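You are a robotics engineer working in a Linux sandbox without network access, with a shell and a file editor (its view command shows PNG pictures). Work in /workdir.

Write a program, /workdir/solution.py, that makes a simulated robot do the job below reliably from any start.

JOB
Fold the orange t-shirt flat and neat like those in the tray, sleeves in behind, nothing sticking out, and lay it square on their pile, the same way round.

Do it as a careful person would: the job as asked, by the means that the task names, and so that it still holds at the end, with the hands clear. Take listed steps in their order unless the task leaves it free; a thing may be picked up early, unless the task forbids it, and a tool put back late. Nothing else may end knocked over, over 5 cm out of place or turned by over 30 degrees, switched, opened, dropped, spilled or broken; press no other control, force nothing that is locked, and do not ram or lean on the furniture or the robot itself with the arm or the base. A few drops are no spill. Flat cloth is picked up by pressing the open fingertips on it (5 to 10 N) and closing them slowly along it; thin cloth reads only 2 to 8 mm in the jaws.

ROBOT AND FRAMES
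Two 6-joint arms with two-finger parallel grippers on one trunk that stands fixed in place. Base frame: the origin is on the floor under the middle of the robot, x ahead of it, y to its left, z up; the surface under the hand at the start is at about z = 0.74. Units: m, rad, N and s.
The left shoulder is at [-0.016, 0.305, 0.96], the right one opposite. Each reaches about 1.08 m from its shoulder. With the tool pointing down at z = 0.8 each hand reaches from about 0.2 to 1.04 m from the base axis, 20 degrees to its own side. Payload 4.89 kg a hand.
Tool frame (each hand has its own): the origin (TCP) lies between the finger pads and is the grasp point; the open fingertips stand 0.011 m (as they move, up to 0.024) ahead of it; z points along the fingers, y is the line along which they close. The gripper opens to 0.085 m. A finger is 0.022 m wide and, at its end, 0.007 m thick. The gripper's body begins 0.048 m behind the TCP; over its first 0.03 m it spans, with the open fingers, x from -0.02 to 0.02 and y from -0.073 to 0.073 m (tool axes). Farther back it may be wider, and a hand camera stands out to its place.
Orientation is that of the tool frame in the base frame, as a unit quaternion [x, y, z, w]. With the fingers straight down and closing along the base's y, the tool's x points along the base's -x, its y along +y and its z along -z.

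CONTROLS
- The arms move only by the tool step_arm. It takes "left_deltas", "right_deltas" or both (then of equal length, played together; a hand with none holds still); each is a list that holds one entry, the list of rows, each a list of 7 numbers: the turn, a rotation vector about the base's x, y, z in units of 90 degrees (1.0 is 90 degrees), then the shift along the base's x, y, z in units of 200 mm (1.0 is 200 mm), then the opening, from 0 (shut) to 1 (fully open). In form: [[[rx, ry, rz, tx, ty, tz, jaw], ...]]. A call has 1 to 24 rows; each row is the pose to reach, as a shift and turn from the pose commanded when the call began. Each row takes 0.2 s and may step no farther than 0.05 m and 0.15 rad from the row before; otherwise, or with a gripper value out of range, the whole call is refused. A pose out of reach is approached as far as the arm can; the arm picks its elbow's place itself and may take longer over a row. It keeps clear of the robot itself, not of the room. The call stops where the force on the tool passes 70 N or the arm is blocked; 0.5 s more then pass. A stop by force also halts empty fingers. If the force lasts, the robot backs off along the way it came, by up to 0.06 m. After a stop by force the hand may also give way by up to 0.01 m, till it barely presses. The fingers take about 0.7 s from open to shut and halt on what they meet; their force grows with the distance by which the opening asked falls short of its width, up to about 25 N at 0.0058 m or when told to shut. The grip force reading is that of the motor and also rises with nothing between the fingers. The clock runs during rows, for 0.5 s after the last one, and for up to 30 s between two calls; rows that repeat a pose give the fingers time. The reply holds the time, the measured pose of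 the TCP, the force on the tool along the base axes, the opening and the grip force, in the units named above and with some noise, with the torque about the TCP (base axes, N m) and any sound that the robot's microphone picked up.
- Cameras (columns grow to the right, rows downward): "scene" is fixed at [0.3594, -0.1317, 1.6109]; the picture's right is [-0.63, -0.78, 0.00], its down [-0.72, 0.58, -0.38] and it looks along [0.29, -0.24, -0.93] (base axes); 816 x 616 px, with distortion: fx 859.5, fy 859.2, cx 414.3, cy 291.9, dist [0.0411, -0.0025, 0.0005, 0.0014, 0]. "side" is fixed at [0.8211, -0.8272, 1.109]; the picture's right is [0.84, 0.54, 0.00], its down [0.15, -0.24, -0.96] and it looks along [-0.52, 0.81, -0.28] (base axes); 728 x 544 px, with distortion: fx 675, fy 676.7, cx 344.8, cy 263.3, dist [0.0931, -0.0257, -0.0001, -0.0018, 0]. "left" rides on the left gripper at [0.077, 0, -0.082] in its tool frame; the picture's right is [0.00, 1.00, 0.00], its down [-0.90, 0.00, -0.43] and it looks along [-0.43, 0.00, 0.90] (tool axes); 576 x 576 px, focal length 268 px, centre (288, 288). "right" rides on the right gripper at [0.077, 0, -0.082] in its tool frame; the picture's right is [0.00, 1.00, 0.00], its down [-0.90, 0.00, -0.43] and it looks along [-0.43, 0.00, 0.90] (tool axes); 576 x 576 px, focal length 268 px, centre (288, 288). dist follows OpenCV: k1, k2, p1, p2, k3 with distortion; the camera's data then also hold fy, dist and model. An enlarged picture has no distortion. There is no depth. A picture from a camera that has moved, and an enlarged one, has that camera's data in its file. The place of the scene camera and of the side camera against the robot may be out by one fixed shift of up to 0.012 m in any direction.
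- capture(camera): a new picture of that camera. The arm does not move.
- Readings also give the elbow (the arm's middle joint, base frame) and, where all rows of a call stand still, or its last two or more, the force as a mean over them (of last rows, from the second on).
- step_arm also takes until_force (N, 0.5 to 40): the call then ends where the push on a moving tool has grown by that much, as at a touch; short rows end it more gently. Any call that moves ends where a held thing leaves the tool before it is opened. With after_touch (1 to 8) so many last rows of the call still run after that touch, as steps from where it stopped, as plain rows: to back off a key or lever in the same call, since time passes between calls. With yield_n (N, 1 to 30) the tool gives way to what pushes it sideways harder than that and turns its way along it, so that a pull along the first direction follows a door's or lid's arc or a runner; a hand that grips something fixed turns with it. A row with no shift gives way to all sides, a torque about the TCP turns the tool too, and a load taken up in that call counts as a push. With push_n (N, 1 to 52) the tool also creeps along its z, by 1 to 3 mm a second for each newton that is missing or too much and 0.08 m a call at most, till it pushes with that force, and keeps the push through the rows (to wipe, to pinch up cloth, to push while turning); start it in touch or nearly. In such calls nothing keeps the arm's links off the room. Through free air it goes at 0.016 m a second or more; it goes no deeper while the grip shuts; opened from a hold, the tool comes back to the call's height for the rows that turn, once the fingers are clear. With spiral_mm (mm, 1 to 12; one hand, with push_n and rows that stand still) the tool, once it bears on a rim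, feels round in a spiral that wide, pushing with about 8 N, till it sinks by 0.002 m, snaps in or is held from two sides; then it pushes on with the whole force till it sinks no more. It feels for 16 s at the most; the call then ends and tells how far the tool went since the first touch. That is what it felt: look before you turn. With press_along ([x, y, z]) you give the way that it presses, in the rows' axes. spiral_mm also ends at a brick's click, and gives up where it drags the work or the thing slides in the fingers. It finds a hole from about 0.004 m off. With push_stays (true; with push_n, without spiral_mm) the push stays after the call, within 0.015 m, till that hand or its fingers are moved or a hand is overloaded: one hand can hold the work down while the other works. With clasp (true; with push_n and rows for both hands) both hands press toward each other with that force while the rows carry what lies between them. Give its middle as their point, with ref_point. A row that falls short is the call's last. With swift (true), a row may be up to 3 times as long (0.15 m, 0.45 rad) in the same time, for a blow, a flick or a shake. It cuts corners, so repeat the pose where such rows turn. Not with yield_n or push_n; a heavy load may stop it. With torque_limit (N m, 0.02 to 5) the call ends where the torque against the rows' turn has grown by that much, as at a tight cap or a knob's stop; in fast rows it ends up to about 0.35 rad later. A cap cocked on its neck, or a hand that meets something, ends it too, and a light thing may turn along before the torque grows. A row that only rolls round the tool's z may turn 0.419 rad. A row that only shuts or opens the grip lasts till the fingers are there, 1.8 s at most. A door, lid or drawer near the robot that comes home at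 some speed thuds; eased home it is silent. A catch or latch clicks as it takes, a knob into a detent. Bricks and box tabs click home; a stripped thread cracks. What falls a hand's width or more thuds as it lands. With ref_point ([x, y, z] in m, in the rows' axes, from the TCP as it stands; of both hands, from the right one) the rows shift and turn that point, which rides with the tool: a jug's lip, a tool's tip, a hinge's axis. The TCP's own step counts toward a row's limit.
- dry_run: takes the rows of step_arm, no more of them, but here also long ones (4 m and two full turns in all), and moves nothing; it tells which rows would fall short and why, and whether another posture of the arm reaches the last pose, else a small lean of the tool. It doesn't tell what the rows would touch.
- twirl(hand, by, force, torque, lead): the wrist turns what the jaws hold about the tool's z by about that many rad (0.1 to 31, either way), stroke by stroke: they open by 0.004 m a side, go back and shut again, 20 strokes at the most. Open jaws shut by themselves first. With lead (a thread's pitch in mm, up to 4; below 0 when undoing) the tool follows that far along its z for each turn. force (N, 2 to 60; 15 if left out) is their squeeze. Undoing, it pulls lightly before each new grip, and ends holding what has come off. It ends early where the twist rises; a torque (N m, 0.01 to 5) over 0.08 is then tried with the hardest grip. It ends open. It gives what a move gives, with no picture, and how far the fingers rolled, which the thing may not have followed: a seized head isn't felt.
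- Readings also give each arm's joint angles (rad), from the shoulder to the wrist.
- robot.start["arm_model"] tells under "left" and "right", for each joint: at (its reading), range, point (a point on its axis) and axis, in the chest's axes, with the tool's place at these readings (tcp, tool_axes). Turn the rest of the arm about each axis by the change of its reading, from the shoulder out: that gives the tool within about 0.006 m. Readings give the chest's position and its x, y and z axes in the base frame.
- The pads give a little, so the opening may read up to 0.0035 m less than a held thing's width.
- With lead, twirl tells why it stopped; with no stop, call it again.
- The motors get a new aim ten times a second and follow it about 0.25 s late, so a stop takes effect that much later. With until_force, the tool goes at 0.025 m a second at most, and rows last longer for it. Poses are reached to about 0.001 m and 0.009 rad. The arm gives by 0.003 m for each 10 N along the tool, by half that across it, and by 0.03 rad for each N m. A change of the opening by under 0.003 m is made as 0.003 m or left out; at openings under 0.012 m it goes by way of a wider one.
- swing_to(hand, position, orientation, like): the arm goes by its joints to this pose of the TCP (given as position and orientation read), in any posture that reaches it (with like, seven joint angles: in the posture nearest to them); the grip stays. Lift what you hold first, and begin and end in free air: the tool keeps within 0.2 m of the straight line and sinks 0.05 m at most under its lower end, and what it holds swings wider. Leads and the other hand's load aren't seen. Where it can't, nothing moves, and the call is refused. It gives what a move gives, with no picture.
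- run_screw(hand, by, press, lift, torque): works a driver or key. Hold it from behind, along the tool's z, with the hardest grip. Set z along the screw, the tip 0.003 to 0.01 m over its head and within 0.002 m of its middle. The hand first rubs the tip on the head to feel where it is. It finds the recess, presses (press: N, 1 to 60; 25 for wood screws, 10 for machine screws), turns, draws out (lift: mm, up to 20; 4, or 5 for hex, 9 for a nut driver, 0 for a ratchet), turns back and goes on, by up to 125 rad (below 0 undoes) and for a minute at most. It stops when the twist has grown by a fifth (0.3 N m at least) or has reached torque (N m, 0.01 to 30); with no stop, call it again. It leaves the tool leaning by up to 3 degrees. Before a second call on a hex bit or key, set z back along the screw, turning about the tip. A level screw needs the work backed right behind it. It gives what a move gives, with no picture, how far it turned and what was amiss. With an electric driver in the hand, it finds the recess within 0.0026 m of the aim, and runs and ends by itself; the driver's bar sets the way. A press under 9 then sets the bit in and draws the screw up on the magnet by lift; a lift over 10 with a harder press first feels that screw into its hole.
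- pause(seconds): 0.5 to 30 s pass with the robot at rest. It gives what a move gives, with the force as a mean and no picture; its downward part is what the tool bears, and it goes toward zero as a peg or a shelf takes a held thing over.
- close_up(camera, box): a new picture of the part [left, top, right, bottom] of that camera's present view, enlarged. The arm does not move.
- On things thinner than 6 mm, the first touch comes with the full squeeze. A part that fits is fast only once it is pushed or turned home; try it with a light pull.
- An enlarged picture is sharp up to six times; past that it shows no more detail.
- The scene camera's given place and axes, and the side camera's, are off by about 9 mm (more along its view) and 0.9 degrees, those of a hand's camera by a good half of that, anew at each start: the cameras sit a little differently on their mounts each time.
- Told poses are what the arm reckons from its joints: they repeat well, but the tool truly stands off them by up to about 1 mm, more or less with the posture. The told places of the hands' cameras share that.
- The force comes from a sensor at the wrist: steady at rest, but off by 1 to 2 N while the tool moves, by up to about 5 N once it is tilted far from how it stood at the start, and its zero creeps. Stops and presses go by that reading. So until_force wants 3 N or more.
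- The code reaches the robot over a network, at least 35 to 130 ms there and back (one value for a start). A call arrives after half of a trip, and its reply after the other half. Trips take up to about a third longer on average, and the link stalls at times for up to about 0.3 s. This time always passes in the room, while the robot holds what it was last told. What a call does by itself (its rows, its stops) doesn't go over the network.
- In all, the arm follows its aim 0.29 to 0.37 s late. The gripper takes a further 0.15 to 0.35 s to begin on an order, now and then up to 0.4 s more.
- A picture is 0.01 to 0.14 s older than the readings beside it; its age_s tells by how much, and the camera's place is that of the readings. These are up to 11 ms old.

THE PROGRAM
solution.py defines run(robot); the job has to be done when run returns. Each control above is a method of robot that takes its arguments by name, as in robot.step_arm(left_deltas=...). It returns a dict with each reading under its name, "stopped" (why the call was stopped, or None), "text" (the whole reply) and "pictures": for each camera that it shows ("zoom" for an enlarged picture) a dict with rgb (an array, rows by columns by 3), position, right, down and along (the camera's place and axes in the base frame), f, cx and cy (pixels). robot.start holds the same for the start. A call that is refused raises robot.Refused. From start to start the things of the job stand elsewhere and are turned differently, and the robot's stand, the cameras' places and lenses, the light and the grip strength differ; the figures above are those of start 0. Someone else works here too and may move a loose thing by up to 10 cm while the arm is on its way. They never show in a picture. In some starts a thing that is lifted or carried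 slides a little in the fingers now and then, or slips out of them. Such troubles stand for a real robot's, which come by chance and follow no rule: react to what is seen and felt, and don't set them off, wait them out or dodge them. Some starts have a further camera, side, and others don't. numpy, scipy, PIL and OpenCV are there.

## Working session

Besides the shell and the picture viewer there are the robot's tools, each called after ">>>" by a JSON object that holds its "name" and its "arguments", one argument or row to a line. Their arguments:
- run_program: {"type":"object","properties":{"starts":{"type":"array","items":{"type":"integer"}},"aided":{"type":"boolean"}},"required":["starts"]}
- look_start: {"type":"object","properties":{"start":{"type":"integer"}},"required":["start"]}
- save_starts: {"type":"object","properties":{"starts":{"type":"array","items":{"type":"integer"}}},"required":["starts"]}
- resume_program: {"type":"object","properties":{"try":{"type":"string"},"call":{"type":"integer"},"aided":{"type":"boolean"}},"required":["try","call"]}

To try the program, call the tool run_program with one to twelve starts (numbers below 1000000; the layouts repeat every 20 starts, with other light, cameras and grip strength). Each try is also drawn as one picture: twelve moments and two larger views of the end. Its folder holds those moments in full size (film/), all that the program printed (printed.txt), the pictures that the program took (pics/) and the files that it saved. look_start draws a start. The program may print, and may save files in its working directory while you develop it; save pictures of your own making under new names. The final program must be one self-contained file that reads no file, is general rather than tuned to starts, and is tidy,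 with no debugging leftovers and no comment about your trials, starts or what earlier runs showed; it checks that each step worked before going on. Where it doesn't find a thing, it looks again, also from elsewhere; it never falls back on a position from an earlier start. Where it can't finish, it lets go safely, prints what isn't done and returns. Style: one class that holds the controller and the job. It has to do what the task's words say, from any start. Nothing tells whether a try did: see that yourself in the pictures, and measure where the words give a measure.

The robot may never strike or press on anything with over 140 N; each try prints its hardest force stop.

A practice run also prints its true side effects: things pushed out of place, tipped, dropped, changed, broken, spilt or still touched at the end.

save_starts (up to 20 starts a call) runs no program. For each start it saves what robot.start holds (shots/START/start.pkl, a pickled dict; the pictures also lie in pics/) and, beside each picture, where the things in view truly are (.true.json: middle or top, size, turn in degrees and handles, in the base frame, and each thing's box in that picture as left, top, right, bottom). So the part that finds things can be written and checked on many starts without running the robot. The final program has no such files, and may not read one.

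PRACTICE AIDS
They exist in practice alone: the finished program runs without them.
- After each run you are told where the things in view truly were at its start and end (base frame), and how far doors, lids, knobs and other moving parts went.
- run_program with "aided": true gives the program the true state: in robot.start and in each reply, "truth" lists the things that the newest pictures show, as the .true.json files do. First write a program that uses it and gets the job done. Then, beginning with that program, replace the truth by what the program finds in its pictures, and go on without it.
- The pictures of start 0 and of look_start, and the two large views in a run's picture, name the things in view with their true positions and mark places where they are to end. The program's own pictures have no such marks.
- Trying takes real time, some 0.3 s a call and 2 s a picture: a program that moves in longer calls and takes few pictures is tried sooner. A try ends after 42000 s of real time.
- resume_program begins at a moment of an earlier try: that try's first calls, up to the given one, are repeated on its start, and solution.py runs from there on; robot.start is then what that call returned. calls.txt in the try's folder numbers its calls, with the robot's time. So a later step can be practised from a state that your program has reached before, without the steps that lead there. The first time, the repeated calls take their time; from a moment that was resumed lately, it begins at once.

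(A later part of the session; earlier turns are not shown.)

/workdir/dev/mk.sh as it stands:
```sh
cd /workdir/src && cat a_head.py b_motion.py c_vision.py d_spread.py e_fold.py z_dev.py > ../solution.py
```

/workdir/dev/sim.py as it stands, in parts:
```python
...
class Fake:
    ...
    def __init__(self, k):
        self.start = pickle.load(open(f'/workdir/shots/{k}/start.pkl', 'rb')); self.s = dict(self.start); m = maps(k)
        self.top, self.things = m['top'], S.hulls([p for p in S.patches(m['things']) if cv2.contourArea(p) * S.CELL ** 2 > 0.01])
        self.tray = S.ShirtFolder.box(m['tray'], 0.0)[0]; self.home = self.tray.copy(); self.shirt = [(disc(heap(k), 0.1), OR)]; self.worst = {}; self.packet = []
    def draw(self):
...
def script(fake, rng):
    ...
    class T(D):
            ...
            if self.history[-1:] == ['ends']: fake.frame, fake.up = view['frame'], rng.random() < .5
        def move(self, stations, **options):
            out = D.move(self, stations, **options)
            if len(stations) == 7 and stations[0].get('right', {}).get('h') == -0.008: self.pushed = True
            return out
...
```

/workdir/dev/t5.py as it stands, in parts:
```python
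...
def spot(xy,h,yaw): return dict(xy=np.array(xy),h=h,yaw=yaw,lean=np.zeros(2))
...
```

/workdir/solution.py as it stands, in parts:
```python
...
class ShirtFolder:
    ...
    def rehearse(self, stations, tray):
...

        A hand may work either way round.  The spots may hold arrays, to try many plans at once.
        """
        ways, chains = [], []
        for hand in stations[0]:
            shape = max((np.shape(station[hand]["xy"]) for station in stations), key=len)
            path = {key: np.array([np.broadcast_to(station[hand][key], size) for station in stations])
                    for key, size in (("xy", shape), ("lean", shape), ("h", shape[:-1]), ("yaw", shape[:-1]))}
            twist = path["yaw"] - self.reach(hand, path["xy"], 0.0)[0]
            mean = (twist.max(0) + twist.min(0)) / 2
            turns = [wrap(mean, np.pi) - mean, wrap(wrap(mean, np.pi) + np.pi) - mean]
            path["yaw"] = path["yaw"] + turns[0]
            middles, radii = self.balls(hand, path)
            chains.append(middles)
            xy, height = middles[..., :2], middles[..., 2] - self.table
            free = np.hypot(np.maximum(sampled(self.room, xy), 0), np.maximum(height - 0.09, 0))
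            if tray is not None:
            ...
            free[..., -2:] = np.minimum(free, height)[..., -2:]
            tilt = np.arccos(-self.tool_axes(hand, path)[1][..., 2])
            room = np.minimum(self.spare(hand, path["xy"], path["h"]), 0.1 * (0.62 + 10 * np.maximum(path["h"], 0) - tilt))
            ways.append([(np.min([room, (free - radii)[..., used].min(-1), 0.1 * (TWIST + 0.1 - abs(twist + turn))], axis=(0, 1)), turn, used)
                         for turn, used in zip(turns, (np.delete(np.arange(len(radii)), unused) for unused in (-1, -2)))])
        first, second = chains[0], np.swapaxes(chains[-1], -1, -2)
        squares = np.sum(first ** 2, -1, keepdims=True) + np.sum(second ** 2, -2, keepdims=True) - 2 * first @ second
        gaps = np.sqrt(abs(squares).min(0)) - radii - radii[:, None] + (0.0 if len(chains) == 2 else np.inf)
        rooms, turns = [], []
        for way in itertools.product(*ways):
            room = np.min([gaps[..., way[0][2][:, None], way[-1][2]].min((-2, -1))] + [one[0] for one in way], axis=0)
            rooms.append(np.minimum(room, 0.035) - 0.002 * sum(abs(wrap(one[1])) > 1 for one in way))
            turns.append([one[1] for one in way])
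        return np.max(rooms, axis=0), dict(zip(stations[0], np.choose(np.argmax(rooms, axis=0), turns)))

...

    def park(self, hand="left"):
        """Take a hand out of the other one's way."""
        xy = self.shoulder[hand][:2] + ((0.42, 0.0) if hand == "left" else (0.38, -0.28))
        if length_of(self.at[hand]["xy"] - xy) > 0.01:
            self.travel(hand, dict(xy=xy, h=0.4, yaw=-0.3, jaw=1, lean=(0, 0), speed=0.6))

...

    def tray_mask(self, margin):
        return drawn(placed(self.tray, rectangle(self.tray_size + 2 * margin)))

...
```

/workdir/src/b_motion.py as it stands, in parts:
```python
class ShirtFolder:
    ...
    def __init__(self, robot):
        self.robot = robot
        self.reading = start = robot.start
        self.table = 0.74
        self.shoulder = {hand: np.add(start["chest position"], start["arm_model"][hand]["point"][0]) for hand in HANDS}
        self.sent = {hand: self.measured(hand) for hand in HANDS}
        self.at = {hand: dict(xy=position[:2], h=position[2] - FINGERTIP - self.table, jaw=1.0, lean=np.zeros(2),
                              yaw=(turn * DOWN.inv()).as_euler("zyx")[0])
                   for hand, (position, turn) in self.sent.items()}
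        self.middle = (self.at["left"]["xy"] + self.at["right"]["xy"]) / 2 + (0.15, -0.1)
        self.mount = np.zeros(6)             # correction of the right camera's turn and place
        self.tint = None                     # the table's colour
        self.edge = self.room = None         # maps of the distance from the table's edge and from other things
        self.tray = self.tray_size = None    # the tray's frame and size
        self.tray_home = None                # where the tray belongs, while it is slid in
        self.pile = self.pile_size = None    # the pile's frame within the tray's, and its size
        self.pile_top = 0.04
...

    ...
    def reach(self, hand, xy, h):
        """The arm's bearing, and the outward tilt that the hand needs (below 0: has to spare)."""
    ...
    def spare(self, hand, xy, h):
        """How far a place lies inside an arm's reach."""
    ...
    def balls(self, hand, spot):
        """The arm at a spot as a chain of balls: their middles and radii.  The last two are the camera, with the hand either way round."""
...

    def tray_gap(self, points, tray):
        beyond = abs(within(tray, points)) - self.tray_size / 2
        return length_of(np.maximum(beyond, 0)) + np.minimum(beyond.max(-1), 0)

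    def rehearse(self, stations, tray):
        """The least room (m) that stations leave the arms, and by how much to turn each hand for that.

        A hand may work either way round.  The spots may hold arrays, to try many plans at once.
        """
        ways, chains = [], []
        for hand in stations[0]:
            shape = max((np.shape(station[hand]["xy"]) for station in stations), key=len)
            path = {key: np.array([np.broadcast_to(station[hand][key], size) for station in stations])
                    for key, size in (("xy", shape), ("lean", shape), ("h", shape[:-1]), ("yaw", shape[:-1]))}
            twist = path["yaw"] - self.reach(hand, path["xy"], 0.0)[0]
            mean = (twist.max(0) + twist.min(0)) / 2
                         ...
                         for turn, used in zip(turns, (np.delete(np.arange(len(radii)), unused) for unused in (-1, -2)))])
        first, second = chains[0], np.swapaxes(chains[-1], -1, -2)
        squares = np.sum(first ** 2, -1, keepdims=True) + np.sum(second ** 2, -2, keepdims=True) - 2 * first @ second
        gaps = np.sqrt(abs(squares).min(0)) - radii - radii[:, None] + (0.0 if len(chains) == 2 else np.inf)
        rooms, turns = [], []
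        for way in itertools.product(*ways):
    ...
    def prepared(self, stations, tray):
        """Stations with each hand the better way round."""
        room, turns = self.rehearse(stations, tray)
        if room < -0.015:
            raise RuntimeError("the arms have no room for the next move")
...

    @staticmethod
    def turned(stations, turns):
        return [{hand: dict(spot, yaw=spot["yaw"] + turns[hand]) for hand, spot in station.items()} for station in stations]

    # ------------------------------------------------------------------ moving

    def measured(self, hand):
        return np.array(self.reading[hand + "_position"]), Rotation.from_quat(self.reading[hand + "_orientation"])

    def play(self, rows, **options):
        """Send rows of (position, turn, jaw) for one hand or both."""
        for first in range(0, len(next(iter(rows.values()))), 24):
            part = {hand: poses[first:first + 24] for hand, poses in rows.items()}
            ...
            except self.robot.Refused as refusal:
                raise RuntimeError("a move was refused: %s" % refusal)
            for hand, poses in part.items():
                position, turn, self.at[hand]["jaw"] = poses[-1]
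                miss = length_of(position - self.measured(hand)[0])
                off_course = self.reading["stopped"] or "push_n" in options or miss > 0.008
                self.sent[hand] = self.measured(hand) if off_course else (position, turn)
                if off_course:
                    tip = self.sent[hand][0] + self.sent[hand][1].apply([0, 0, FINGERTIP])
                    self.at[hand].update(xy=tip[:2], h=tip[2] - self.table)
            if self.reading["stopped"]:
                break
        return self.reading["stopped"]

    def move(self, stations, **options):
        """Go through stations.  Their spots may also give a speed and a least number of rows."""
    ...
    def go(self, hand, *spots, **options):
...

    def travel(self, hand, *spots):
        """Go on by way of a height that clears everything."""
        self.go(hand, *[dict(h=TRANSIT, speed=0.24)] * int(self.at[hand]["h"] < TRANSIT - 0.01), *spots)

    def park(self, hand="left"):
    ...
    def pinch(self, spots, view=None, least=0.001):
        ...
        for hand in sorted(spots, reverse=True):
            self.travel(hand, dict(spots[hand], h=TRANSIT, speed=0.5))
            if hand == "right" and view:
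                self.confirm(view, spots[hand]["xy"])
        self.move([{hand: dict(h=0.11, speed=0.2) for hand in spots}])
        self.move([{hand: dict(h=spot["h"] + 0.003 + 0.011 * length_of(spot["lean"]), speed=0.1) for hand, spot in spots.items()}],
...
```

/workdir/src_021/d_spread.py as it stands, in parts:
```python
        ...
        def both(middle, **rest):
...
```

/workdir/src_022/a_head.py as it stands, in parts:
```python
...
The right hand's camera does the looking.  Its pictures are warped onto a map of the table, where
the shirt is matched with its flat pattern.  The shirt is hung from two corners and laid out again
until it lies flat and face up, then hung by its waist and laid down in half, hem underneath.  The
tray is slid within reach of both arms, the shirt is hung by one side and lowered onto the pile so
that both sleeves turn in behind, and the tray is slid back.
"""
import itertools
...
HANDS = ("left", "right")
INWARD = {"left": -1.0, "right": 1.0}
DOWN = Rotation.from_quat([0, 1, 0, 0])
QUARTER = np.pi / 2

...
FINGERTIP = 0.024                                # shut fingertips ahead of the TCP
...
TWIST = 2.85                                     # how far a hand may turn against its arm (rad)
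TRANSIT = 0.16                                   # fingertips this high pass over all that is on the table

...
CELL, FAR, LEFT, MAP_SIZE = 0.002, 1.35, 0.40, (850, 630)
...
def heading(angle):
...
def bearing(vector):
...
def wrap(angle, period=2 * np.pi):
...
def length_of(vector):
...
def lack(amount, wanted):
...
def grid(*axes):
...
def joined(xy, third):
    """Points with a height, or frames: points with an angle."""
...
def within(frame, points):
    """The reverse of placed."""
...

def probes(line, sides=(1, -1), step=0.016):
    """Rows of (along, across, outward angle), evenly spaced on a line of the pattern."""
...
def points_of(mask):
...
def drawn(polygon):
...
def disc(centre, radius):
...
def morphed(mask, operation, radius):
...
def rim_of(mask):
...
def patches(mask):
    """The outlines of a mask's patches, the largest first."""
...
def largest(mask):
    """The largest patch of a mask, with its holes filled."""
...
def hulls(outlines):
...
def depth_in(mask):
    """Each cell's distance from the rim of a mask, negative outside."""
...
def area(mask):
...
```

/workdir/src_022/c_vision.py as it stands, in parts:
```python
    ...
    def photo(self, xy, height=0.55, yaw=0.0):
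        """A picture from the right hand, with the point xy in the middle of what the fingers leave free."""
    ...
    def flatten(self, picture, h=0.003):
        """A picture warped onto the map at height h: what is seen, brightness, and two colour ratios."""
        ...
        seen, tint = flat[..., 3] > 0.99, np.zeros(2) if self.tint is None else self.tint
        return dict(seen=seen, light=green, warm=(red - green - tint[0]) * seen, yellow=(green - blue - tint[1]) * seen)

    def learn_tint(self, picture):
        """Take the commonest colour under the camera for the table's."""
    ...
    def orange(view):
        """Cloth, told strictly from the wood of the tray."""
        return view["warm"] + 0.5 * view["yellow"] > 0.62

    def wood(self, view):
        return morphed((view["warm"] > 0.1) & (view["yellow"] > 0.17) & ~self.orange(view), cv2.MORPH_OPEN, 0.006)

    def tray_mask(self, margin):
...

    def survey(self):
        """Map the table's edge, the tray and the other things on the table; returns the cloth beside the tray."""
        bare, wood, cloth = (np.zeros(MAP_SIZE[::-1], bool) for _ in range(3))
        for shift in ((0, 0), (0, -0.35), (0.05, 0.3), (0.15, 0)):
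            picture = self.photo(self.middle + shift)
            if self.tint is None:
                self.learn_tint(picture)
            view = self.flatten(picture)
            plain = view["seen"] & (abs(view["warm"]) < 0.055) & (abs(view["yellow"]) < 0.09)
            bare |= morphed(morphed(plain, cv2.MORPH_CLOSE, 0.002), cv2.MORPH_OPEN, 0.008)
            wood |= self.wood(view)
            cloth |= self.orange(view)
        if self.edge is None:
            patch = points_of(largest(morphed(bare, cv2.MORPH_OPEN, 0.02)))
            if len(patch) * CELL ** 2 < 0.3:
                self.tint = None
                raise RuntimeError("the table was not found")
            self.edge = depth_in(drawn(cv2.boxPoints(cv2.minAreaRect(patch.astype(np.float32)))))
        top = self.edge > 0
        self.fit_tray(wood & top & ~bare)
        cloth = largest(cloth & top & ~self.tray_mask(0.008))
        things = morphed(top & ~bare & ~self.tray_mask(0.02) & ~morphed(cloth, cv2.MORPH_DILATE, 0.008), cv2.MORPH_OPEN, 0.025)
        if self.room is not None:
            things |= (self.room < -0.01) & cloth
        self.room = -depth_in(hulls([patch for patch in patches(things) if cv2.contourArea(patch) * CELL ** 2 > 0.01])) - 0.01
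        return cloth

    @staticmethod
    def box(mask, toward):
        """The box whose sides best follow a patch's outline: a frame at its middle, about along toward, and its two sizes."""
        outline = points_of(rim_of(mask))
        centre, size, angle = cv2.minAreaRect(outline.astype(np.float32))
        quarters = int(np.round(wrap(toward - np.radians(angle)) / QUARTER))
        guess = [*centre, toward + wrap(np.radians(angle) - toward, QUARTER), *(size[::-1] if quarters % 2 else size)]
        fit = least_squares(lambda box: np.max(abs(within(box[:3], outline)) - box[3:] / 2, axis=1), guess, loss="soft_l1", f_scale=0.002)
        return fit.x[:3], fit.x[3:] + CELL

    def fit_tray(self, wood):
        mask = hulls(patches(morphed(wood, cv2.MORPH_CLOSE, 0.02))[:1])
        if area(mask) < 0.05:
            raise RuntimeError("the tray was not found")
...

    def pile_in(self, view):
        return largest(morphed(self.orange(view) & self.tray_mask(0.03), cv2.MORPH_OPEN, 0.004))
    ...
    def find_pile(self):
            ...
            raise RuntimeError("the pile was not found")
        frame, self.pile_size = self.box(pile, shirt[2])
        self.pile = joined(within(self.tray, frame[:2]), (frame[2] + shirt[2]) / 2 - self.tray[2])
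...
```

```bash
cd /workdir && python3 - <<'EOF'
import re
def sub(path, old, new, count=1):
    s = open(path).read()
    assert s.count(old) >= 1, (path, old[:60])
    open(path, 'w').write(s.replace(old, new, count))

A = 'src/a_head.py'
sub(A, '''the shirt is matched with its flat pattern.  The shirt is hung from two corners and laid out again
until it lies flat and face up, then hung by its waist and laid down in half, hem underneath.  The
tray is slid within reach of both arms, the shirt is hung by one side and lowered onto the pile so
that both sleeves turn in behind, and the tray is slid back.
''', '''the shirt is matched with its flat pattern.  The tub is slid aside to make room.  The shirt is hung
from two corners and laid out again until it lies flat and face up, then hung by its waist and laid
down in half, hem underneath.  The tray is slid within reach of both arms, and the shirt is hung by
one side and lowered onto the pile so that both sleeves turn in behind.  If it does not lie neatly
there it is taken off and folded anew.  Last, the tray and the tub are slid back to their places.
''')
sub(A, '''TRANSIT = 0.16 ''', '''ARM_GAP = 0.008                                  # the least room between the two arms
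TUB_RIM = 0.085                                  # the height of the tub's walls
TRANSIT = 0.16 ''')
sub(A, '''        self.at = {hand: dict(xy=position[:2], h=position[2] - FINGERTIP - self.table, jaw=1.0, lean=np.zeros(2),
                              yaw=(turn * DOWN.inv()).as_euler("zyx")[0])
                   for hand, (position, turn) in self.sent.items()}
''', '''        self.at = {hand: self.spot_of(hand) for hand in HANDS}
''')
sub(A, '''DOWN = Rotation.from_quat([0, 1, 0, 0])
''', '''OTHER = {"left": "right", "right": "left"}
''')
sub(A, '''        self.pile = self.pile_size = None ''', '''        self.tub = self.tub_size = None      # the tub's frame and size
        self.tub_home = None                 # where the tub belongs, while it is slid aside
        self.pile = self.pile_size = None ''')

B = 'src/b_motion.py'
sub(B, '''    def tray_gap(self, points, tray):
        beyond = abs(within(tray, points)) - self.tray_size / 2
        return length_of(np.maximum(beyond, 0)) + np.minimum(beyond.max(-1), 0)
''', '''    @staticmethod
    def gaps(first, second, radii):
        """The least room between each ball of one arm and each of the other, along paths that run along the first axis."""
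        second = np.swapaxes(second, -1, -2)
        squares = np.sum(first ** 2, -1, keepdims=True) + np.sum(second ** 2, -2, keepdims=True) - 2 * first @ second
        return np.sqrt(abs(squares).min(0)) - radii - radii[:, None] - ARM_GAP

    def tray_gap(self, points, tray):
        return box_gap(points, tray, self.tray_size)
''')
sub(A, '''def probes(line,''', '''def box_gap(points, frame, size):
    """How far points lie outside a rectangle, or inside it if below 0."""
    beyond = abs(within(frame, points)) - size / 2
    return length_of(np.maximum(beyond, 0)) + np.minimum(beyond.max(-1), 0)


def refined(path, parts):
    """A path along the first axis, with each of its legs cut into so many parts."""
    legs = np.moveaxis(np.linspace(path[:-1], path[1:], parts, endpoint=False), 0, 1)
    return np.concatenate([legs.reshape(-1, *path.shape[1:]), path[-1:]])


def probes(line,''')
sub(B, '''    def rehearse(self, stations, tray):
        """The least room (m) that stations leave the arms, and by how much to turn each hand for that.
''', '''    @staticmethod
    def path_of(spots, parts):
        """The way through some spots as one spot that holds arrays."""
        shape = max((np.shape(spot["xy"]) for spot in spots), key=len)
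        return {key: refined(np.array([np.broadcast_to(spot[key], size) for spot in spots], float), parts)
                for key, size in (("xy", shape), ("lean", shape), ("h", shape[:-1]), ("yaw", shape[:-1]))}

    def rehearse(self, stations, tray, parts=1):
        """The least room (m) that stations leave the arms, and by how much to turn each hand for that.
''')
sub(B, '''            shape = max((np.shape(station[hand]["xy"]) for station in stations), key=len)
            path = {key: np.array([np.broadcast_to(station[hand][key], size) for station in stations])
                    for key, size in (("xy", shape), ("lean", shape), ("h", shape[:-1]), ("yaw", shape[:-1]))}
''', '''            path = self.path_of([station[hand] for station in stations], parts)
''')
sub(B, '''        first, second = chains[0], np.swapaxes(chains[-1], -1, -2)
        squares = np.sum(first ** 2, -1, keepdims=True) + np.sum(second ** 2, -2, keepdims=True) - 2 * first @ second
        gaps = np.sqrt(abs(squares).min(0)) - radii - radii[:, None] + (0.0 if len(chains) == 2 else np.inf)
''', '''        gaps = self.gaps(chains[0], chains[-1], radii) + (0.0 if len(chains) == 2 else np.inf)
''')
sub(B, '''        room, turns = self.rehearse(stations, tray)
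        if room < -0.015:''', '''        room, turns = self.rehearse(stations, tray, 3)
        if room < -0.012:''')
sub(B, '''    def play(self, rows, **options):
        """Send rows of (position, turn, jaw) for one hand or both."""
''', '''    def spot_of(self, hand):
        """The spot where the readings put a hand."""
        (position, turn), width = self.measured(hand), self.reading[hand + "_width"]
        x, _, z = turn.as_matrix().T
        tip, upright = position + FINGERTIP * z, x + z * x[2] / (1 - z[2])
        pan = self.reach(hand, tip[:2], 0.0)[0]
        return dict(xy=tip[:2], h=tip[2] - self.table, yaw=pan + wrap(bearing(-upright) - pan), jaw=min(1.0, width / 0.085) * (width > 0.02),
                    lean=heading(bearing(-z)) * np.arccos(min(1.0, -z[2])))

    def play(self, rows, **options):
        """Send rows of (position, turn, jaw) for one hand or both; returns why they ended early, if they did."""
''')
sub(B, '''                raise RuntimeError("a move was refused: %s" % refusal)
            for hand, poses in part.items():
                position, turn, self.at[hand]["jaw"] = poses[-1]
                miss = length_of(position - self.measured(hand)[0])
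                off_course = self.reading["stopped"] or "push_n" in options or miss > 0.008
                self.sent[hand] = self.measured(hand) if off_course else (position, turn)
                if off_course:
                    tip = self.sent[hand][0] + self.sent[hand][1].apply([0, 0, FINGERTIP])
                    self.at[hand].update(xy=tip[:2], h=tip[2] - self.table)
            if self.reading["stopped"]:
                break
        return self.reading["stopped"]
''', '''                raise RuntimeError("a move was refused: %s" % refusal)
            stopped = self.reading["stopped"]
            miss = max(length_of(poses[-1][0] - self.measured(hand)[0]) for hand, poses in part.items())
            if miss > 0.008 and not stopped and any("out of reach" in key for key in self.reading):
                raise RuntimeError("an arm fell short of its aim")
            for hand, poses in part.items():
                self.sent[hand], self.at[hand]["jaw"] = poses[-1][:2], poses[-1][2]
                if stopped or "push_n" in options or miss > 0.008:
                    self.sent[hand], spot = self.measured(hand), self.spot_of(hand)
                    self.at[hand].update(xy=spot["xy"], h=spot["h"])
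            if stopped:
                return stopped
        return None
''')
sub(B, '''    def travel(self, hand, *spots):
        """Go on by way of a height that clears everything."""
        self.go(hand, *[dict(h=TRANSIT, speed=0.24)] * int(self.at[hand]["h"] < TRANSIT - 0.01), *spots)
''', '''    def travel(self, hand, spot, *further):
        """Go to a spot, over all that is on the table and round the other arm, and on through further spots."""
        start = dict(self.at[hand], h=max(self.at[hand]["h"], TRANSIT))
        middle = {key: (start[key] + np.asarray(spot[key])) / 2 for key in start}
        places = joined(middle["xy"], middle["h"]) + grid(*[np.arange(-3, 4) * 0.1] * 2, (-0.15, 0, 0.15, 0.3))
        places = places[places[:, 2] > TRANSIT - 0.01]
        path = self.path_of([start, dict(middle, xy=places[:, :2], h=places[:, 2]), spot], 7)
        (mine, radii), (other, _) = self.balls(hand, path), self.balls(OTHER[hand], self.at[OTHER[hand]])
        room = self.gaps(mine[None, ..., :-1, :], other[:-1], radii[:-1]).min((-2, -1))
        strain = lack(room, 0.04) + 3 * lack(room, 0.01) + lack(self.spare(hand, path["xy"], path["h"]), -0.02)
        best = np.argmin(length_of(np.diff(joined(path["xy"], path["h"]), axis=0)).sum(0) + 10 * strain.sum(0))
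        rise = [dict(h=TRANSIT, speed=0.24)] if self.at[hand]["h"] < TRANSIT - 0.01 else []
        detour = [dict(middle, xy=places[best, :2], h=places[best, 2], speed=0.5)] if strain[:, best].any() or length_of(
            places[best] - joined(middle["xy"], middle["h"])) > 0.01 else []
        self.go(hand, *rise, *detour, spot, *further)
''')
sub(B, '''            self.travel(hand, dict(spots[hand], h=TRANSIT, speed=0.5))''', '''            self.travel(hand, dict(spots[hand], h=spots[hand]["h"] + TRANSIT, speed=0.5))''')
sub(B, '''        self.move([{hand: dict(h=0.11, speed=0.2) for hand in spots}])''', '''        self.move([{hand: dict(h=spot["h"] + 0.11, speed=0.2) for hand, spot in spots.items()}])''')

C = 'src/c_vision.py'
sub(C, '''        return dict(seen=seen, light=green, warm=(red - green - tint[0]) * seen, yellow=(green - blue - tint[1]) * seen)
''', '''        warm, yellow = red - green - tint[0], green - blue - tint[1]
        warm = np.where(flat[..., 0] > 247, np.maximum(warm, 1.13 * yellow), warm)   # red that is overexposed tells too little
        return dict(seen=seen, light=green, warm=warm * seen, yellow=yellow * seen)
''')
sub(C, '''        return view["warm"] + 0.5 * view["yellow"] > 0.62

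    def wood(self, view):
        return morphed((view["warm"] > 0.1) & (view["yellow"] > 0.17) & ~self.orange(view), cv2.MORPH_OPEN, 0.006)
''', '''        return (view["warm"] > 0.395) & (view["yellow"] > 0.15)

    def wood(self, view):
        return morphed((view["warm"] > 0.1) & (view["yellow"] > 0.14) & ~self.orange(view), cv2.MORPH_OPEN, 0.004)

    def tub_in(self, picture):
        """The blue tub's footprint: where it shows both at the table's height and at its rim's."""
        foot, rim = (self.flatten(picture, h)["yellow"] < -0.15 for h in (0.0, TUB_RIM))
        return hulls(patches(morphed(foot & rim & (self.edge > -0.05), cv2.MORPH_OPEN, 0.008))[:1])
''')
s = open(C).read()
i, j = s.index('    def survey(self):'), s.index('    def pile_in(self, view):')
s = s[:i] + '''    def survey(self):
        """Map the table's edge, the tray and the other things on the table; returns the cloth beside the tray."""
        bare, wood, cloth = (np.zeros(MAP_SIZE[::-1], bool) for _ in range(3))
        pictures = [self.photo(self.middle + shift) for shift in ((0, 0), (0, -0.35), (0.15, 0), (0.05, 0.3))]
        if self.tint is None:
            self.learn_tint(pictures[0])
        for view in map(self.flatten, pictures):
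            plain = view["seen"] & (abs(view["warm"]) < 0.055) & (abs(view["yellow"]) < 0.09)
            bare |= morphed(morphed(plain, cv2.MORPH_CLOSE, 0.002), cv2.MORPH_OPEN, 0.008)
            wood |= self.wood(view)
            cloth |= self.orange(view)
        if self.edge is None:
            patch = points_of(largest(morphed(bare, cv2.MORPH_OPEN, 0.02)))
            if len(patch) * CELL ** 2 < 0.3:
                self.tint = None
                raise RuntimeError("the table was not found")
            self.edge = depth_in(drawn(cv2.boxPoints(cv2.minAreaRect(patch.astype(np.float32)))))
        top = self.edge > 0
        if self.tray is None:
            self.tray, self.tray_size = self.box(hulls(patches(morphed(wood & top & ~bare, cv2.MORPH_CLOSE, 0.02))[:1]), 0.0, "tray")
        self.fit_tray(min(pictures, key=lambda picture: length_of(picture["position"][:2] - self.tray[:2])))
        tub = max(map(self.tub_in, pictures), key=area)
        if self.tub is None and area(tub) > 0.03:
            self.tub, self.tub_size = self.box(tub, 0.0, "tub")
        cloth = largest(cloth & top & ~self.tray_mask(0.008))
        things = morphed(top & ~bare & ~self.tray_mask(0.02) & ~morphed(cloth, cv2.MORPH_DILATE, 0.008), cv2.MORPH_OPEN, 0.025)
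        if self.room is not None:
            things |= (self.room < -0.01) & cloth
        self.room = -depth_in(hulls([patch for patch in patches(things) if cv2.contourArea(patch) * CELL ** 2 > 0.01])) - 0.01
        return cloth

    @staticmethod
    def box(mask, toward, name):
        """The box whose sides best follow a thing's outline: a frame at its middle, about along toward, and its two sizes."""
        if area(mask) < 0.03:
            raise RuntimeError("the %s was not found" % name)
        outline = points_of(rim_of(mask))
        centre, size, angle = cv2.minAreaRect(outline.astype(np.float32))
        quarters = int(np.round(wrap(toward - np.radians(angle)) / QUARTER))
        guess = [*centre, toward + wrap(np.radians(angle) - toward, QUARTER), *(size[::-1] if quarters % 2 else size)]
        fit = least_squares(lambda box: box_gap(outline, box[:3], box[3:]), guess, loss="soft_l1", f_scale=0.002)
        return fit.x[:3], fit.x[3:] + CELL

    def fit_tray(self, picture):
        """Follow the tray by where its wood meets the table, as cloth may hide a part of it; True if enough of it shows."""
        view = self.flatten(picture, 0.012)
        beside = morphed(view["seen"] & (view["warm"] < 0.07), cv2.MORPH_OPEN, 0.004)
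        outline = points_of(rim_of(self.wood(view)) & morphed(beside, cv2.MORPH_DILATE, 0.006) & disc(self.tray[:2], 0.34))
        box = np.append(self.tray, self.tray_size)
        for scale in (0.04, 0.012, 0.003):
            box = least_squares(lambda box: np.append(box_gap(outline, box[:3], box[3:] - CELL), np.tile(box[3:] - self.tray_size, int(2500 * scale))),
                                box, loss="cauchy", f_scale=scale).x
        trusted = np.count_nonzero(abs(box_gap(outline, box[:3], box[3:])) < 0.005) * CELL > 1.1 * self.tray_size.sum()
        if trusted:
            self.tray, self.tray_size = box[:3], box[3:]
        return trusted

    def find_tray(self):
        """Look at the tray from straight above; returns the picture."""
        for height in (0.42, 0.46, 0.52):
            expected = self.tray[:2]
            picture = self.photo(expected + (0.03, 0), height)
            if self.fit_tray(picture) and length_of(self.tray[:2] - expected) < 0.04:
                return picture
        raise RuntimeError("the tray was not seen well enough")

    def find_tub(self):
        for height in (0.4, 0.45, 0.5):
            expected = self.tub[:2]
            self.tub, self.tub_size = self.box(self.tub_in(self.photo(expected - (0.1, 0), height)), self.tub[2], "tub")
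            if length_of(self.tub[:2] - expected) < 0.04:
                break

''' + s[j:]
s = s.replace('''        frame, self.pile_size = self.box(pile, shirt[2])''', '''        frame, self.pile_size = self.box(pile, shirt[2], "pile")''')
open(C, 'w').write(s)
EOF
sed -i 's/f.box(m\[.tray.\], 0.0)/f.box(m["tray"], 0.0, "tray")/' dev/off.py; sed -i "s/S.ShirtFolder.box(m\['tray'\], 0.0)/S.ShirtFolder.box(m['tray'], 0.0, 'tray')/" dev/sim.py; grep -n "DOWN" src/*.py
```

```text
src/a_head.py:19:DOWN = Rotation.from_quat([0, 1, 0, 0])
src/b_motion.py:16:                              yaw=(turn * DOWN.inv()).as_euler("zyx")[0])Traceback (most recent call last):
  File "<stdin>", line 21, in <module>
  File "<stdin>", line 4, in sub
AssertionError: ('src/a_head.py', '        self.at = {hand: dict(xy=position[:2], h=position[2]')
```

```bash
cd /workdir && ls -t /tmp/bash_jobs.$UID/ | head -3; d=$(ls -td /tmp/bash_jobs.$UID/* | sed -n 2p); ls -la $d; head -3 src/b_motion.py; tail -5 src/a_head.py
```

```text
6534f29599e6
total 136
drwxr-xr-x 12 agent agent  4096 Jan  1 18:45 .
drwxr-xr-x 22 root  root   4096 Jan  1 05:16 ..
drwxr-xr-x  2 agent agent  4096 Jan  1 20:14 dev
drwxr-xr-x  2 agent agent  4096 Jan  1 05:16 pics
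drwxr-xr-x 81 agent agent  4096 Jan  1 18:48 runs
drwxr-xr-x 82 agent agent  4096 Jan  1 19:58 shots
-rw-r--r--  1 agent agent 74963 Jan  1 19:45 solution.py
drwxr-xr-x  2 agent agent  4096 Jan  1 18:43 src
drwxr-xr-x  2 agent agent  4096 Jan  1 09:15 src_009
drwxr-xr-x  2 agent agent  4096 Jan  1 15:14 src_021
drwxr-xr-x  2 agent agent  4096 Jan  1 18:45 src_022
drwxr-xr-x  3 agent agent  4096 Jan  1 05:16 start0
drwxr-xr-x  2 agent agent  4096 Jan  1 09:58 view
class ShirtFolder:
    """The controller and the job.


def area(mask):
    return np.count_nonzero(mask) * CELL ** 2
```

```bash
cd /workdir && cat > dev/ed.py <<'EOF'
"""edit helpers: each edit is applied on its own and failures are listed, not fatal"""
A, B, C, D, E, Z = ('/workdir/src/%s.py' % n for n in ('a_head', 'b_motion', 'c_vision', 'd_spread', 'e_fold', 'z_dev'))
def sub(path, old, new):
    s = open(path).read()
    if s.count(old) != 1: return print('FAILED', s.count(old), path, repr(old[:90]))
    open(path, 'w').write(s.replace(old, new))
def span(path, first, last, new):
    """replace from first up to (not including) last; last None = end of file"""
    s = open(path).read()
    if first not in s or (last and last not in s[s.index(first):]): return print('FAILED span', path, repr(first[:60]))
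    i = s.index(first); j = s.index(last, i) if last else len(s)
    open(path, 'w').write(s[:i] + new + s[j:])
EOF
PYTHONPATH=dev python3 - <<'EOF'
from ed import *
sub(B, '''        self.at = {hand: dict(xy=position[:2], h=position[2] - FINGERTIP - self.table, jaw=1.0, lean=np.zeros(2),
                              yaw=(turn * DOWN.inv()).as_euler("zyx")[0])
                   for hand, (position, turn) in self.sent.items()}
''', '''        self.at = {hand: self.spot_of(hand) for hand in HANDS}
''')
sub(A, '''DOWN = Rotation.from_quat([0, 1, 0, 0])
''', '''OTHER = {"left": "right", "right": "left"}
''')
sub(B, '''        self.pile = self.pile_size = None ''', '''        self.tub = self.tub_size = None      # the tub's frame and size
        self.tub_home = None                 # where the tub belongs, while it is slid aside
        self.pile = self.pile_size = None ''')
span(B, '    def tray_gap(self, points, tray):', '    def rehearse(', '''    @staticmethod
    def gaps(first, second, radii):
        """The least room between each ball of one arm and each of the other, along paths that run along the first axis."""
        second = np.swapaxes(second, -1, -2)
        squares = np.sum(first ** 2, -1, keepdims=True) + np.sum(second ** 2, -2, keepdims=True) - 2 * first @ second
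        return np.sqrt(abs(squares).min(0)) - radii - radii[:, None] - ARM_GAP

    def tray_gap(self, points, tray):
        return box_gap(points, tray, self.tray_size)

    @staticmethod
    def path_of(spots, parts):
        """The way through some spots, as one spot that holds arrays."""
        shape = max((np.shape(spot["xy"]) for spot in spots), key=len)
        return {key: refined(np.array([np.broadcast_to(spot[key], size) for spot in spots], float), parts)
                for key, size in (("xy", shape), ("lean", shape), ("h", shape[:-1]), ("yaw", shape[:-1]))}

''')
sub(A, '''def probes(line,''', '''def box_gap(points, frame, size):
    """How far points lie outside a rectangle, or inside it if below 0."""
    beyond = abs(within(frame, points)) - size / 2
    return length_of(np.maximum(beyond, 0)) + np.minimum(beyond.max(-1), 0)


def refined(path, parts):
    """A path along the first axis, with each of its legs cut into so many parts."""
    legs = np.moveaxis(np.linspace(path[:-1], path[1:], parts, endpoint=False), 0, 1)
    return np.concatenate([legs.reshape(-1, *path.shape[1:]), path[-1:]])


def probes(line,''')
sub(B, 'def rehearse(self, stations, tray):', 'def rehearse(self, stations, tray, parts=1):')
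span(B, '            shape = max((np.shape(station[hand]["xy"])', '            twist = path["yaw"]', '''            path = self.path_of([station[hand] for station in stations], parts)
''')
span(B, '        first, second = chains[0], np.swapaxes', '        rooms, turns = [], []', '''        gaps = self.gaps(chains[0], chains[-1], radii) + (0.0 if len(chains) == 2 else np.inf)
''')
sub(B, '''        room, turns = self.rehearse(stations, tray)
        if room < -0.015:''', '''        room, turns = self.rehearse(stations, tray, 3)
        if room < -0.012:''')
sub(B, '''    def play(self, rows, **options):
        """Send rows of (position, turn, jaw) for one hand or both."""
''', '''    def spot_of(self, hand):
        """The spot where the readings put a hand."""
        (position, turn), width = self.measured(hand), self.reading[hand + "_width"]
        x, _, z = turn.as_matrix().T
        tip, upright = position + FINGERTIP * z, x + z * x[2] / (1 - z[2])
        pan = self.reach(hand, tip[:2], 0.0)[0]
        return dict(xy=tip[:2], h=tip[2] - self.table, yaw=pan + wrap(bearing(-upright) - pan),
                    lean=heading(bearing(-z)) * np.arccos(min(1.0, -z[2])), jaw=min(1.0, width / 0.085) * (width > 0.02))

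    def play(self, rows, **options):
        """Send rows of (position, turn, jaw) for one hand or both; returns why they were stopped, if they were."""
''')
span(B, '''            for hand, poses in part.items():
                position, turn, self.at''', '    def move(self', '''            stopped = self.reading["stopped"]
            miss = max(length_of(poses[-1][0] - self.measured(hand)[0]) for hand, poses in part.items())
            if miss > 0.008 and not stopped and any("out of reach" in key for key in self.reading):
                raise RuntimeError("an arm fell short of its aim")
            for hand, poses in part.items():
                self.sent[hand], self.at[hand]["jaw"] = poses[-1][:2], poses[-1][2]
                if stopped or "push_n" in options or miss > 0.008:
                    self.sent[hand], spot = self.measured(hand), self.spot_of(hand)
                    self.at[hand].update(xy=spot["xy"], h=spot["h"])
            if stopped:
                return stopped
        return None

''')
span(B, '    def travel(self, hand, *spots):', '    def park(', '''    def travel(self, hand, spot, *further):
        """Go to a spot, over all that is on the table and round the other arm, and on through further spots."""
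        start = dict(self.at[hand], h=max(self.at[hand]["h"], TRANSIT))
        via = {key: (start[key] + np.asarray(spot[key])) / 2 for key in start}
        detours = grid(*[np.arange(-3, 4) * 0.1] * 2, (-0.15, 0, 0.15, 0.3))
        detours = detours[via["h"] + detours[:, 2] > TRANSIT - 0.01]
        path = self.path_of([start, dict(via, xy=via["xy"] + detours[:, :2], h=via["h"] + detours[:, 2]), spot], 7)
        (mine, radii), (other, _) = self.balls(hand, path), self.balls(OTHER[hand], self.at[OTHER[hand]])
        room = self.gaps(mine[None, ..., :-1, :], other[:-1], radii[:-1]).min((-2, -1))
        strain = lack(room, 0.04) + 3 * lack(room, 0.01) + lack(self.spare(hand, path["xy"], path["h"]), -0.02)
        detour = detours[np.argmin(length_of(detours) + 20 * strain.sum(0))]
        first = [dict(h=TRANSIT, speed=0.24)] if self.at[hand]["h"] < TRANSIT - 0.01 else []
        if detour.any():
            first.append(dict(via, xy=via["xy"] + detour[:2], h=via["h"] + detour[2], speed=0.5))
        self.go(hand, *first, spot, *further)

''')
sub(B, '''            self.travel(hand, dict(spots[hand], h=TRANSIT, speed=0.5))''', '''            self.travel(hand, dict(spots[hand], h=spots[hand]["h"] + TRANSIT, speed=0.5))''')
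sub(B, '''        self.move([{hand: dict(h=0.11, speed=0.2) for hand in spots}])''', '''        self.move([{hand: dict(h=spot["h"] + 0.11, speed=0.2) for hand, spot in spots.items()}])''')

sub(C, '''        return dict(seen=seen, light=green, warm=(red - green - tint[0]) * seen, yellow=(green - blue - tint[1]) * seen)
''', '''        warm, yellow = red - green - tint[0], green - blue - tint[1]
        warm = np.where(flat[..., 0] > 247, np.maximum(warm, 1.13 * yellow), warm)   # overexposed red reads too low
        return dict(seen=seen, light=green, warm=warm * seen, yellow=yellow * seen)
''')
span(C, '''        return view["warm"] + 0.5 * view["yellow"] > 0.62''', '    def tray_mask', '''        return (view["warm"] > 0.395) & (view["yellow"] > 0.15)

    def wood(self, view):
        return morphed((view["warm"] > 0.1) & (view["yellow"] > 0.14) & ~self.orange(view), cv2.MORPH_OPEN, 0.004)

    def tub_in(self, picture):
        """The blue tub's footprint: where it shows both at the table's height and at its rim's."""
        foot, rim = (self.flatten(picture, h)["yellow"] < -0.15 for h in (0.0, TUB_RIM))
        return hulls(patches(morphed(foot & rim & (self.edge > -0.05), cv2.MORPH_OPEN, 0.008))[:1])

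''')
span(C, '    def survey(self):', '    def pile_in(self, view):', '''    def survey(self):
        """Map the table's edge, the tray and the other things on the table; returns the cloth beside the tray."""
        bare, wood, cloth = (np.zeros(MAP_SIZE[::-1], bool) for _ in range(3))
        pictures = [self.photo(self.middle + shift) for shift in ((0, 0), (0, -0.35), (0.15, 0), (0.05, 0.3))]
        if self.tint is None:
            self.learn_tint(pictures[0])
        for view in map(self.flatten, pictures):
            plain = view["seen"] & (abs(view["warm"]) < 0.055) & (abs(view["yellow"]) < 0.09)
            bare |= morphed(morphed(plain, cv2.MORPH_CLOSE, 0.002), cv2.MORPH_OPEN, 0.008)
            wood |= self.wood(view)
            cloth |= self.orange(view)
        if self.edge is None:
            patch = points_of(largest(morphed(bare, cv2.MORPH_OPEN, 0.02)))
            if len(patch) * CELL ** 2 < 0.3:
                self.tint = None
                raise RuntimeError("the table was not found")
            self.edge = depth_in(drawn(cv2.boxPoints(cv2.minAreaRect(patch.astype(np.float32)))))
        top = self.edge > 0
        if self.tray is None:
            self.tray, self.tray_size = self.box(hulls(patches(morphed(wood & top & ~bare, cv2.MORPH_CLOSE, 0.02))[:1]), 0.0, "tray")
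        self.fit_tray(min(pictures, key=lambda picture: length_of(picture["position"][:2] - self.tray[:2])))
        if self.tub is None:
            tub = max(map(self.tub_in, pictures), key=area)
            if area(tub) > 0.03:
                self.tub, self.tub_size = self.box(tub, 0.0, "tub")
        cloth = largest(cloth & top & ~self.tray_mask(0.008))
        things = morphed(top & ~bare & ~self.tray_mask(0.02) & ~morphed(cloth, cv2.MORPH_DILATE, 0.008), cv2.MORPH_OPEN, 0.025)
        if self.room is not None:
            things |= (self.room < -0.01) & cloth
        self.room = -depth_in(hulls([patch for patch in patches(things) if cv2.contourArea(patch) * CELL ** 2 > 0.01])) - 0.01
        return cloth

    @staticmethod
    def box(mask, toward, name):
        """The box whose sides best follow a thing's outline: a frame at its middle, about along toward, and its two sizes."""
        if area(mask) < 0.03:
            raise RuntimeError("the %s was not found" % name)
        outline = points_of(rim_of(mask))
        centre, size, angle = cv2.minAreaRect(outline.astype(np.float32))
        quarters = int(np.round(wrap(toward - np.radians(angle)) / QUARTER))
        guess = [*centre, toward + wrap(np.radians(angle) - toward, QUARTER), *(size[::-1] if quarters % 2 else size)]
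        fit = least_squares(lambda box: box_gap(outline, box[:3], box[3:]), guess, loss="soft_l1", f_scale=0.002)
        return fit.x[:3], fit.x[3:] + CELL

    def fit_tray(self, picture):
        """Follow the tray by where its wood meets the table, as cloth may hide a part of it; True if enough of it shows."""
        view = self.flatten(picture, 0.012)
        beside = morphed(view["seen"] & (view["warm"] < 0.07), cv2.MORPH_OPEN, 0.004)
        outline = points_of(rim_of(self.wood(view)) & morphed(beside, cv2.MORPH_DILATE, 0.006) & disc(self.tray[:2], 0.34))
        box = np.append(self.tray, self.tray_size)
        for scale, stiffness in ((0.04, 300), (0.012, 100), (0.003, 10)):
            def misses(box):
                return np.append(box_gap(outline, box[:3], box[3:] - CELL), np.tile(box[3:] - self.tray_size, stiffness))
            box = least_squares(misses, box, loss="cauchy", f_scale=scale).x
        trusted = np.count_nonzero(abs(box_gap(outline, box[:3], box[3:])) < 0.005) * CELL > 1.1 * self.tray_size.sum()
        if trusted:
            self.tray, self.tray_size = box[:3], box[3:]
        return trusted

    def find_tray(self):
        """Look at the tray from straight above; returns the picture."""
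        for height in (0.42, 0.46, 0.52):
            expected = self.tray[:2]
            picture = self.photo(expected + (0.03, 0), height)
            if self.fit_tray(picture) and length_of(self.tray[:2] - expected) < 0.04:
                return picture
        raise RuntimeError("the tray was not seen well enough")

    def find_tub(self):
        for height in (0.4, 0.45, 0.5):
            expected = self.tub[:2]
            self.tub, self.tub_size = self.box(self.tub_in(self.photo(expected - (0.1, 0), height)), self.tub[2], "tub")
            if length_of(self.tub[:2] - expected) < 0.04:
                break

''')
sub(C, '''self.box(pile, shirt[2])''', '''self.box(pile, shirt[2], "pile")''')
EOF
sed -i 's/f.box(m\[.tray.\], 0.0)/f.box(m["tray"], 0.0, "tray")/' dev/off.py; grep -n "box(" dev/off.py dev/sim.py; sh dev/mk.sh; python3 -c "import ast;ast.parse(open('solution.py').read())"
```

```text
dev/off.py:45:    m = maps(k); f.edge = S.depth_in(m['top']); f.tray, f.tray_size = f.box(m["tray"], 0.0, "tray"); f.tray_size = f.tray_size - 0.016
dev/sim.py:24:        self.tray = S.ShirtFolder.box(m['tray'], 0.0, 'tray')[0]; self.home = self.tray.copy(); self.shirt = [(disc(heap(k), 0.1), OR)]; self.worst = {}; self.packet = []
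```

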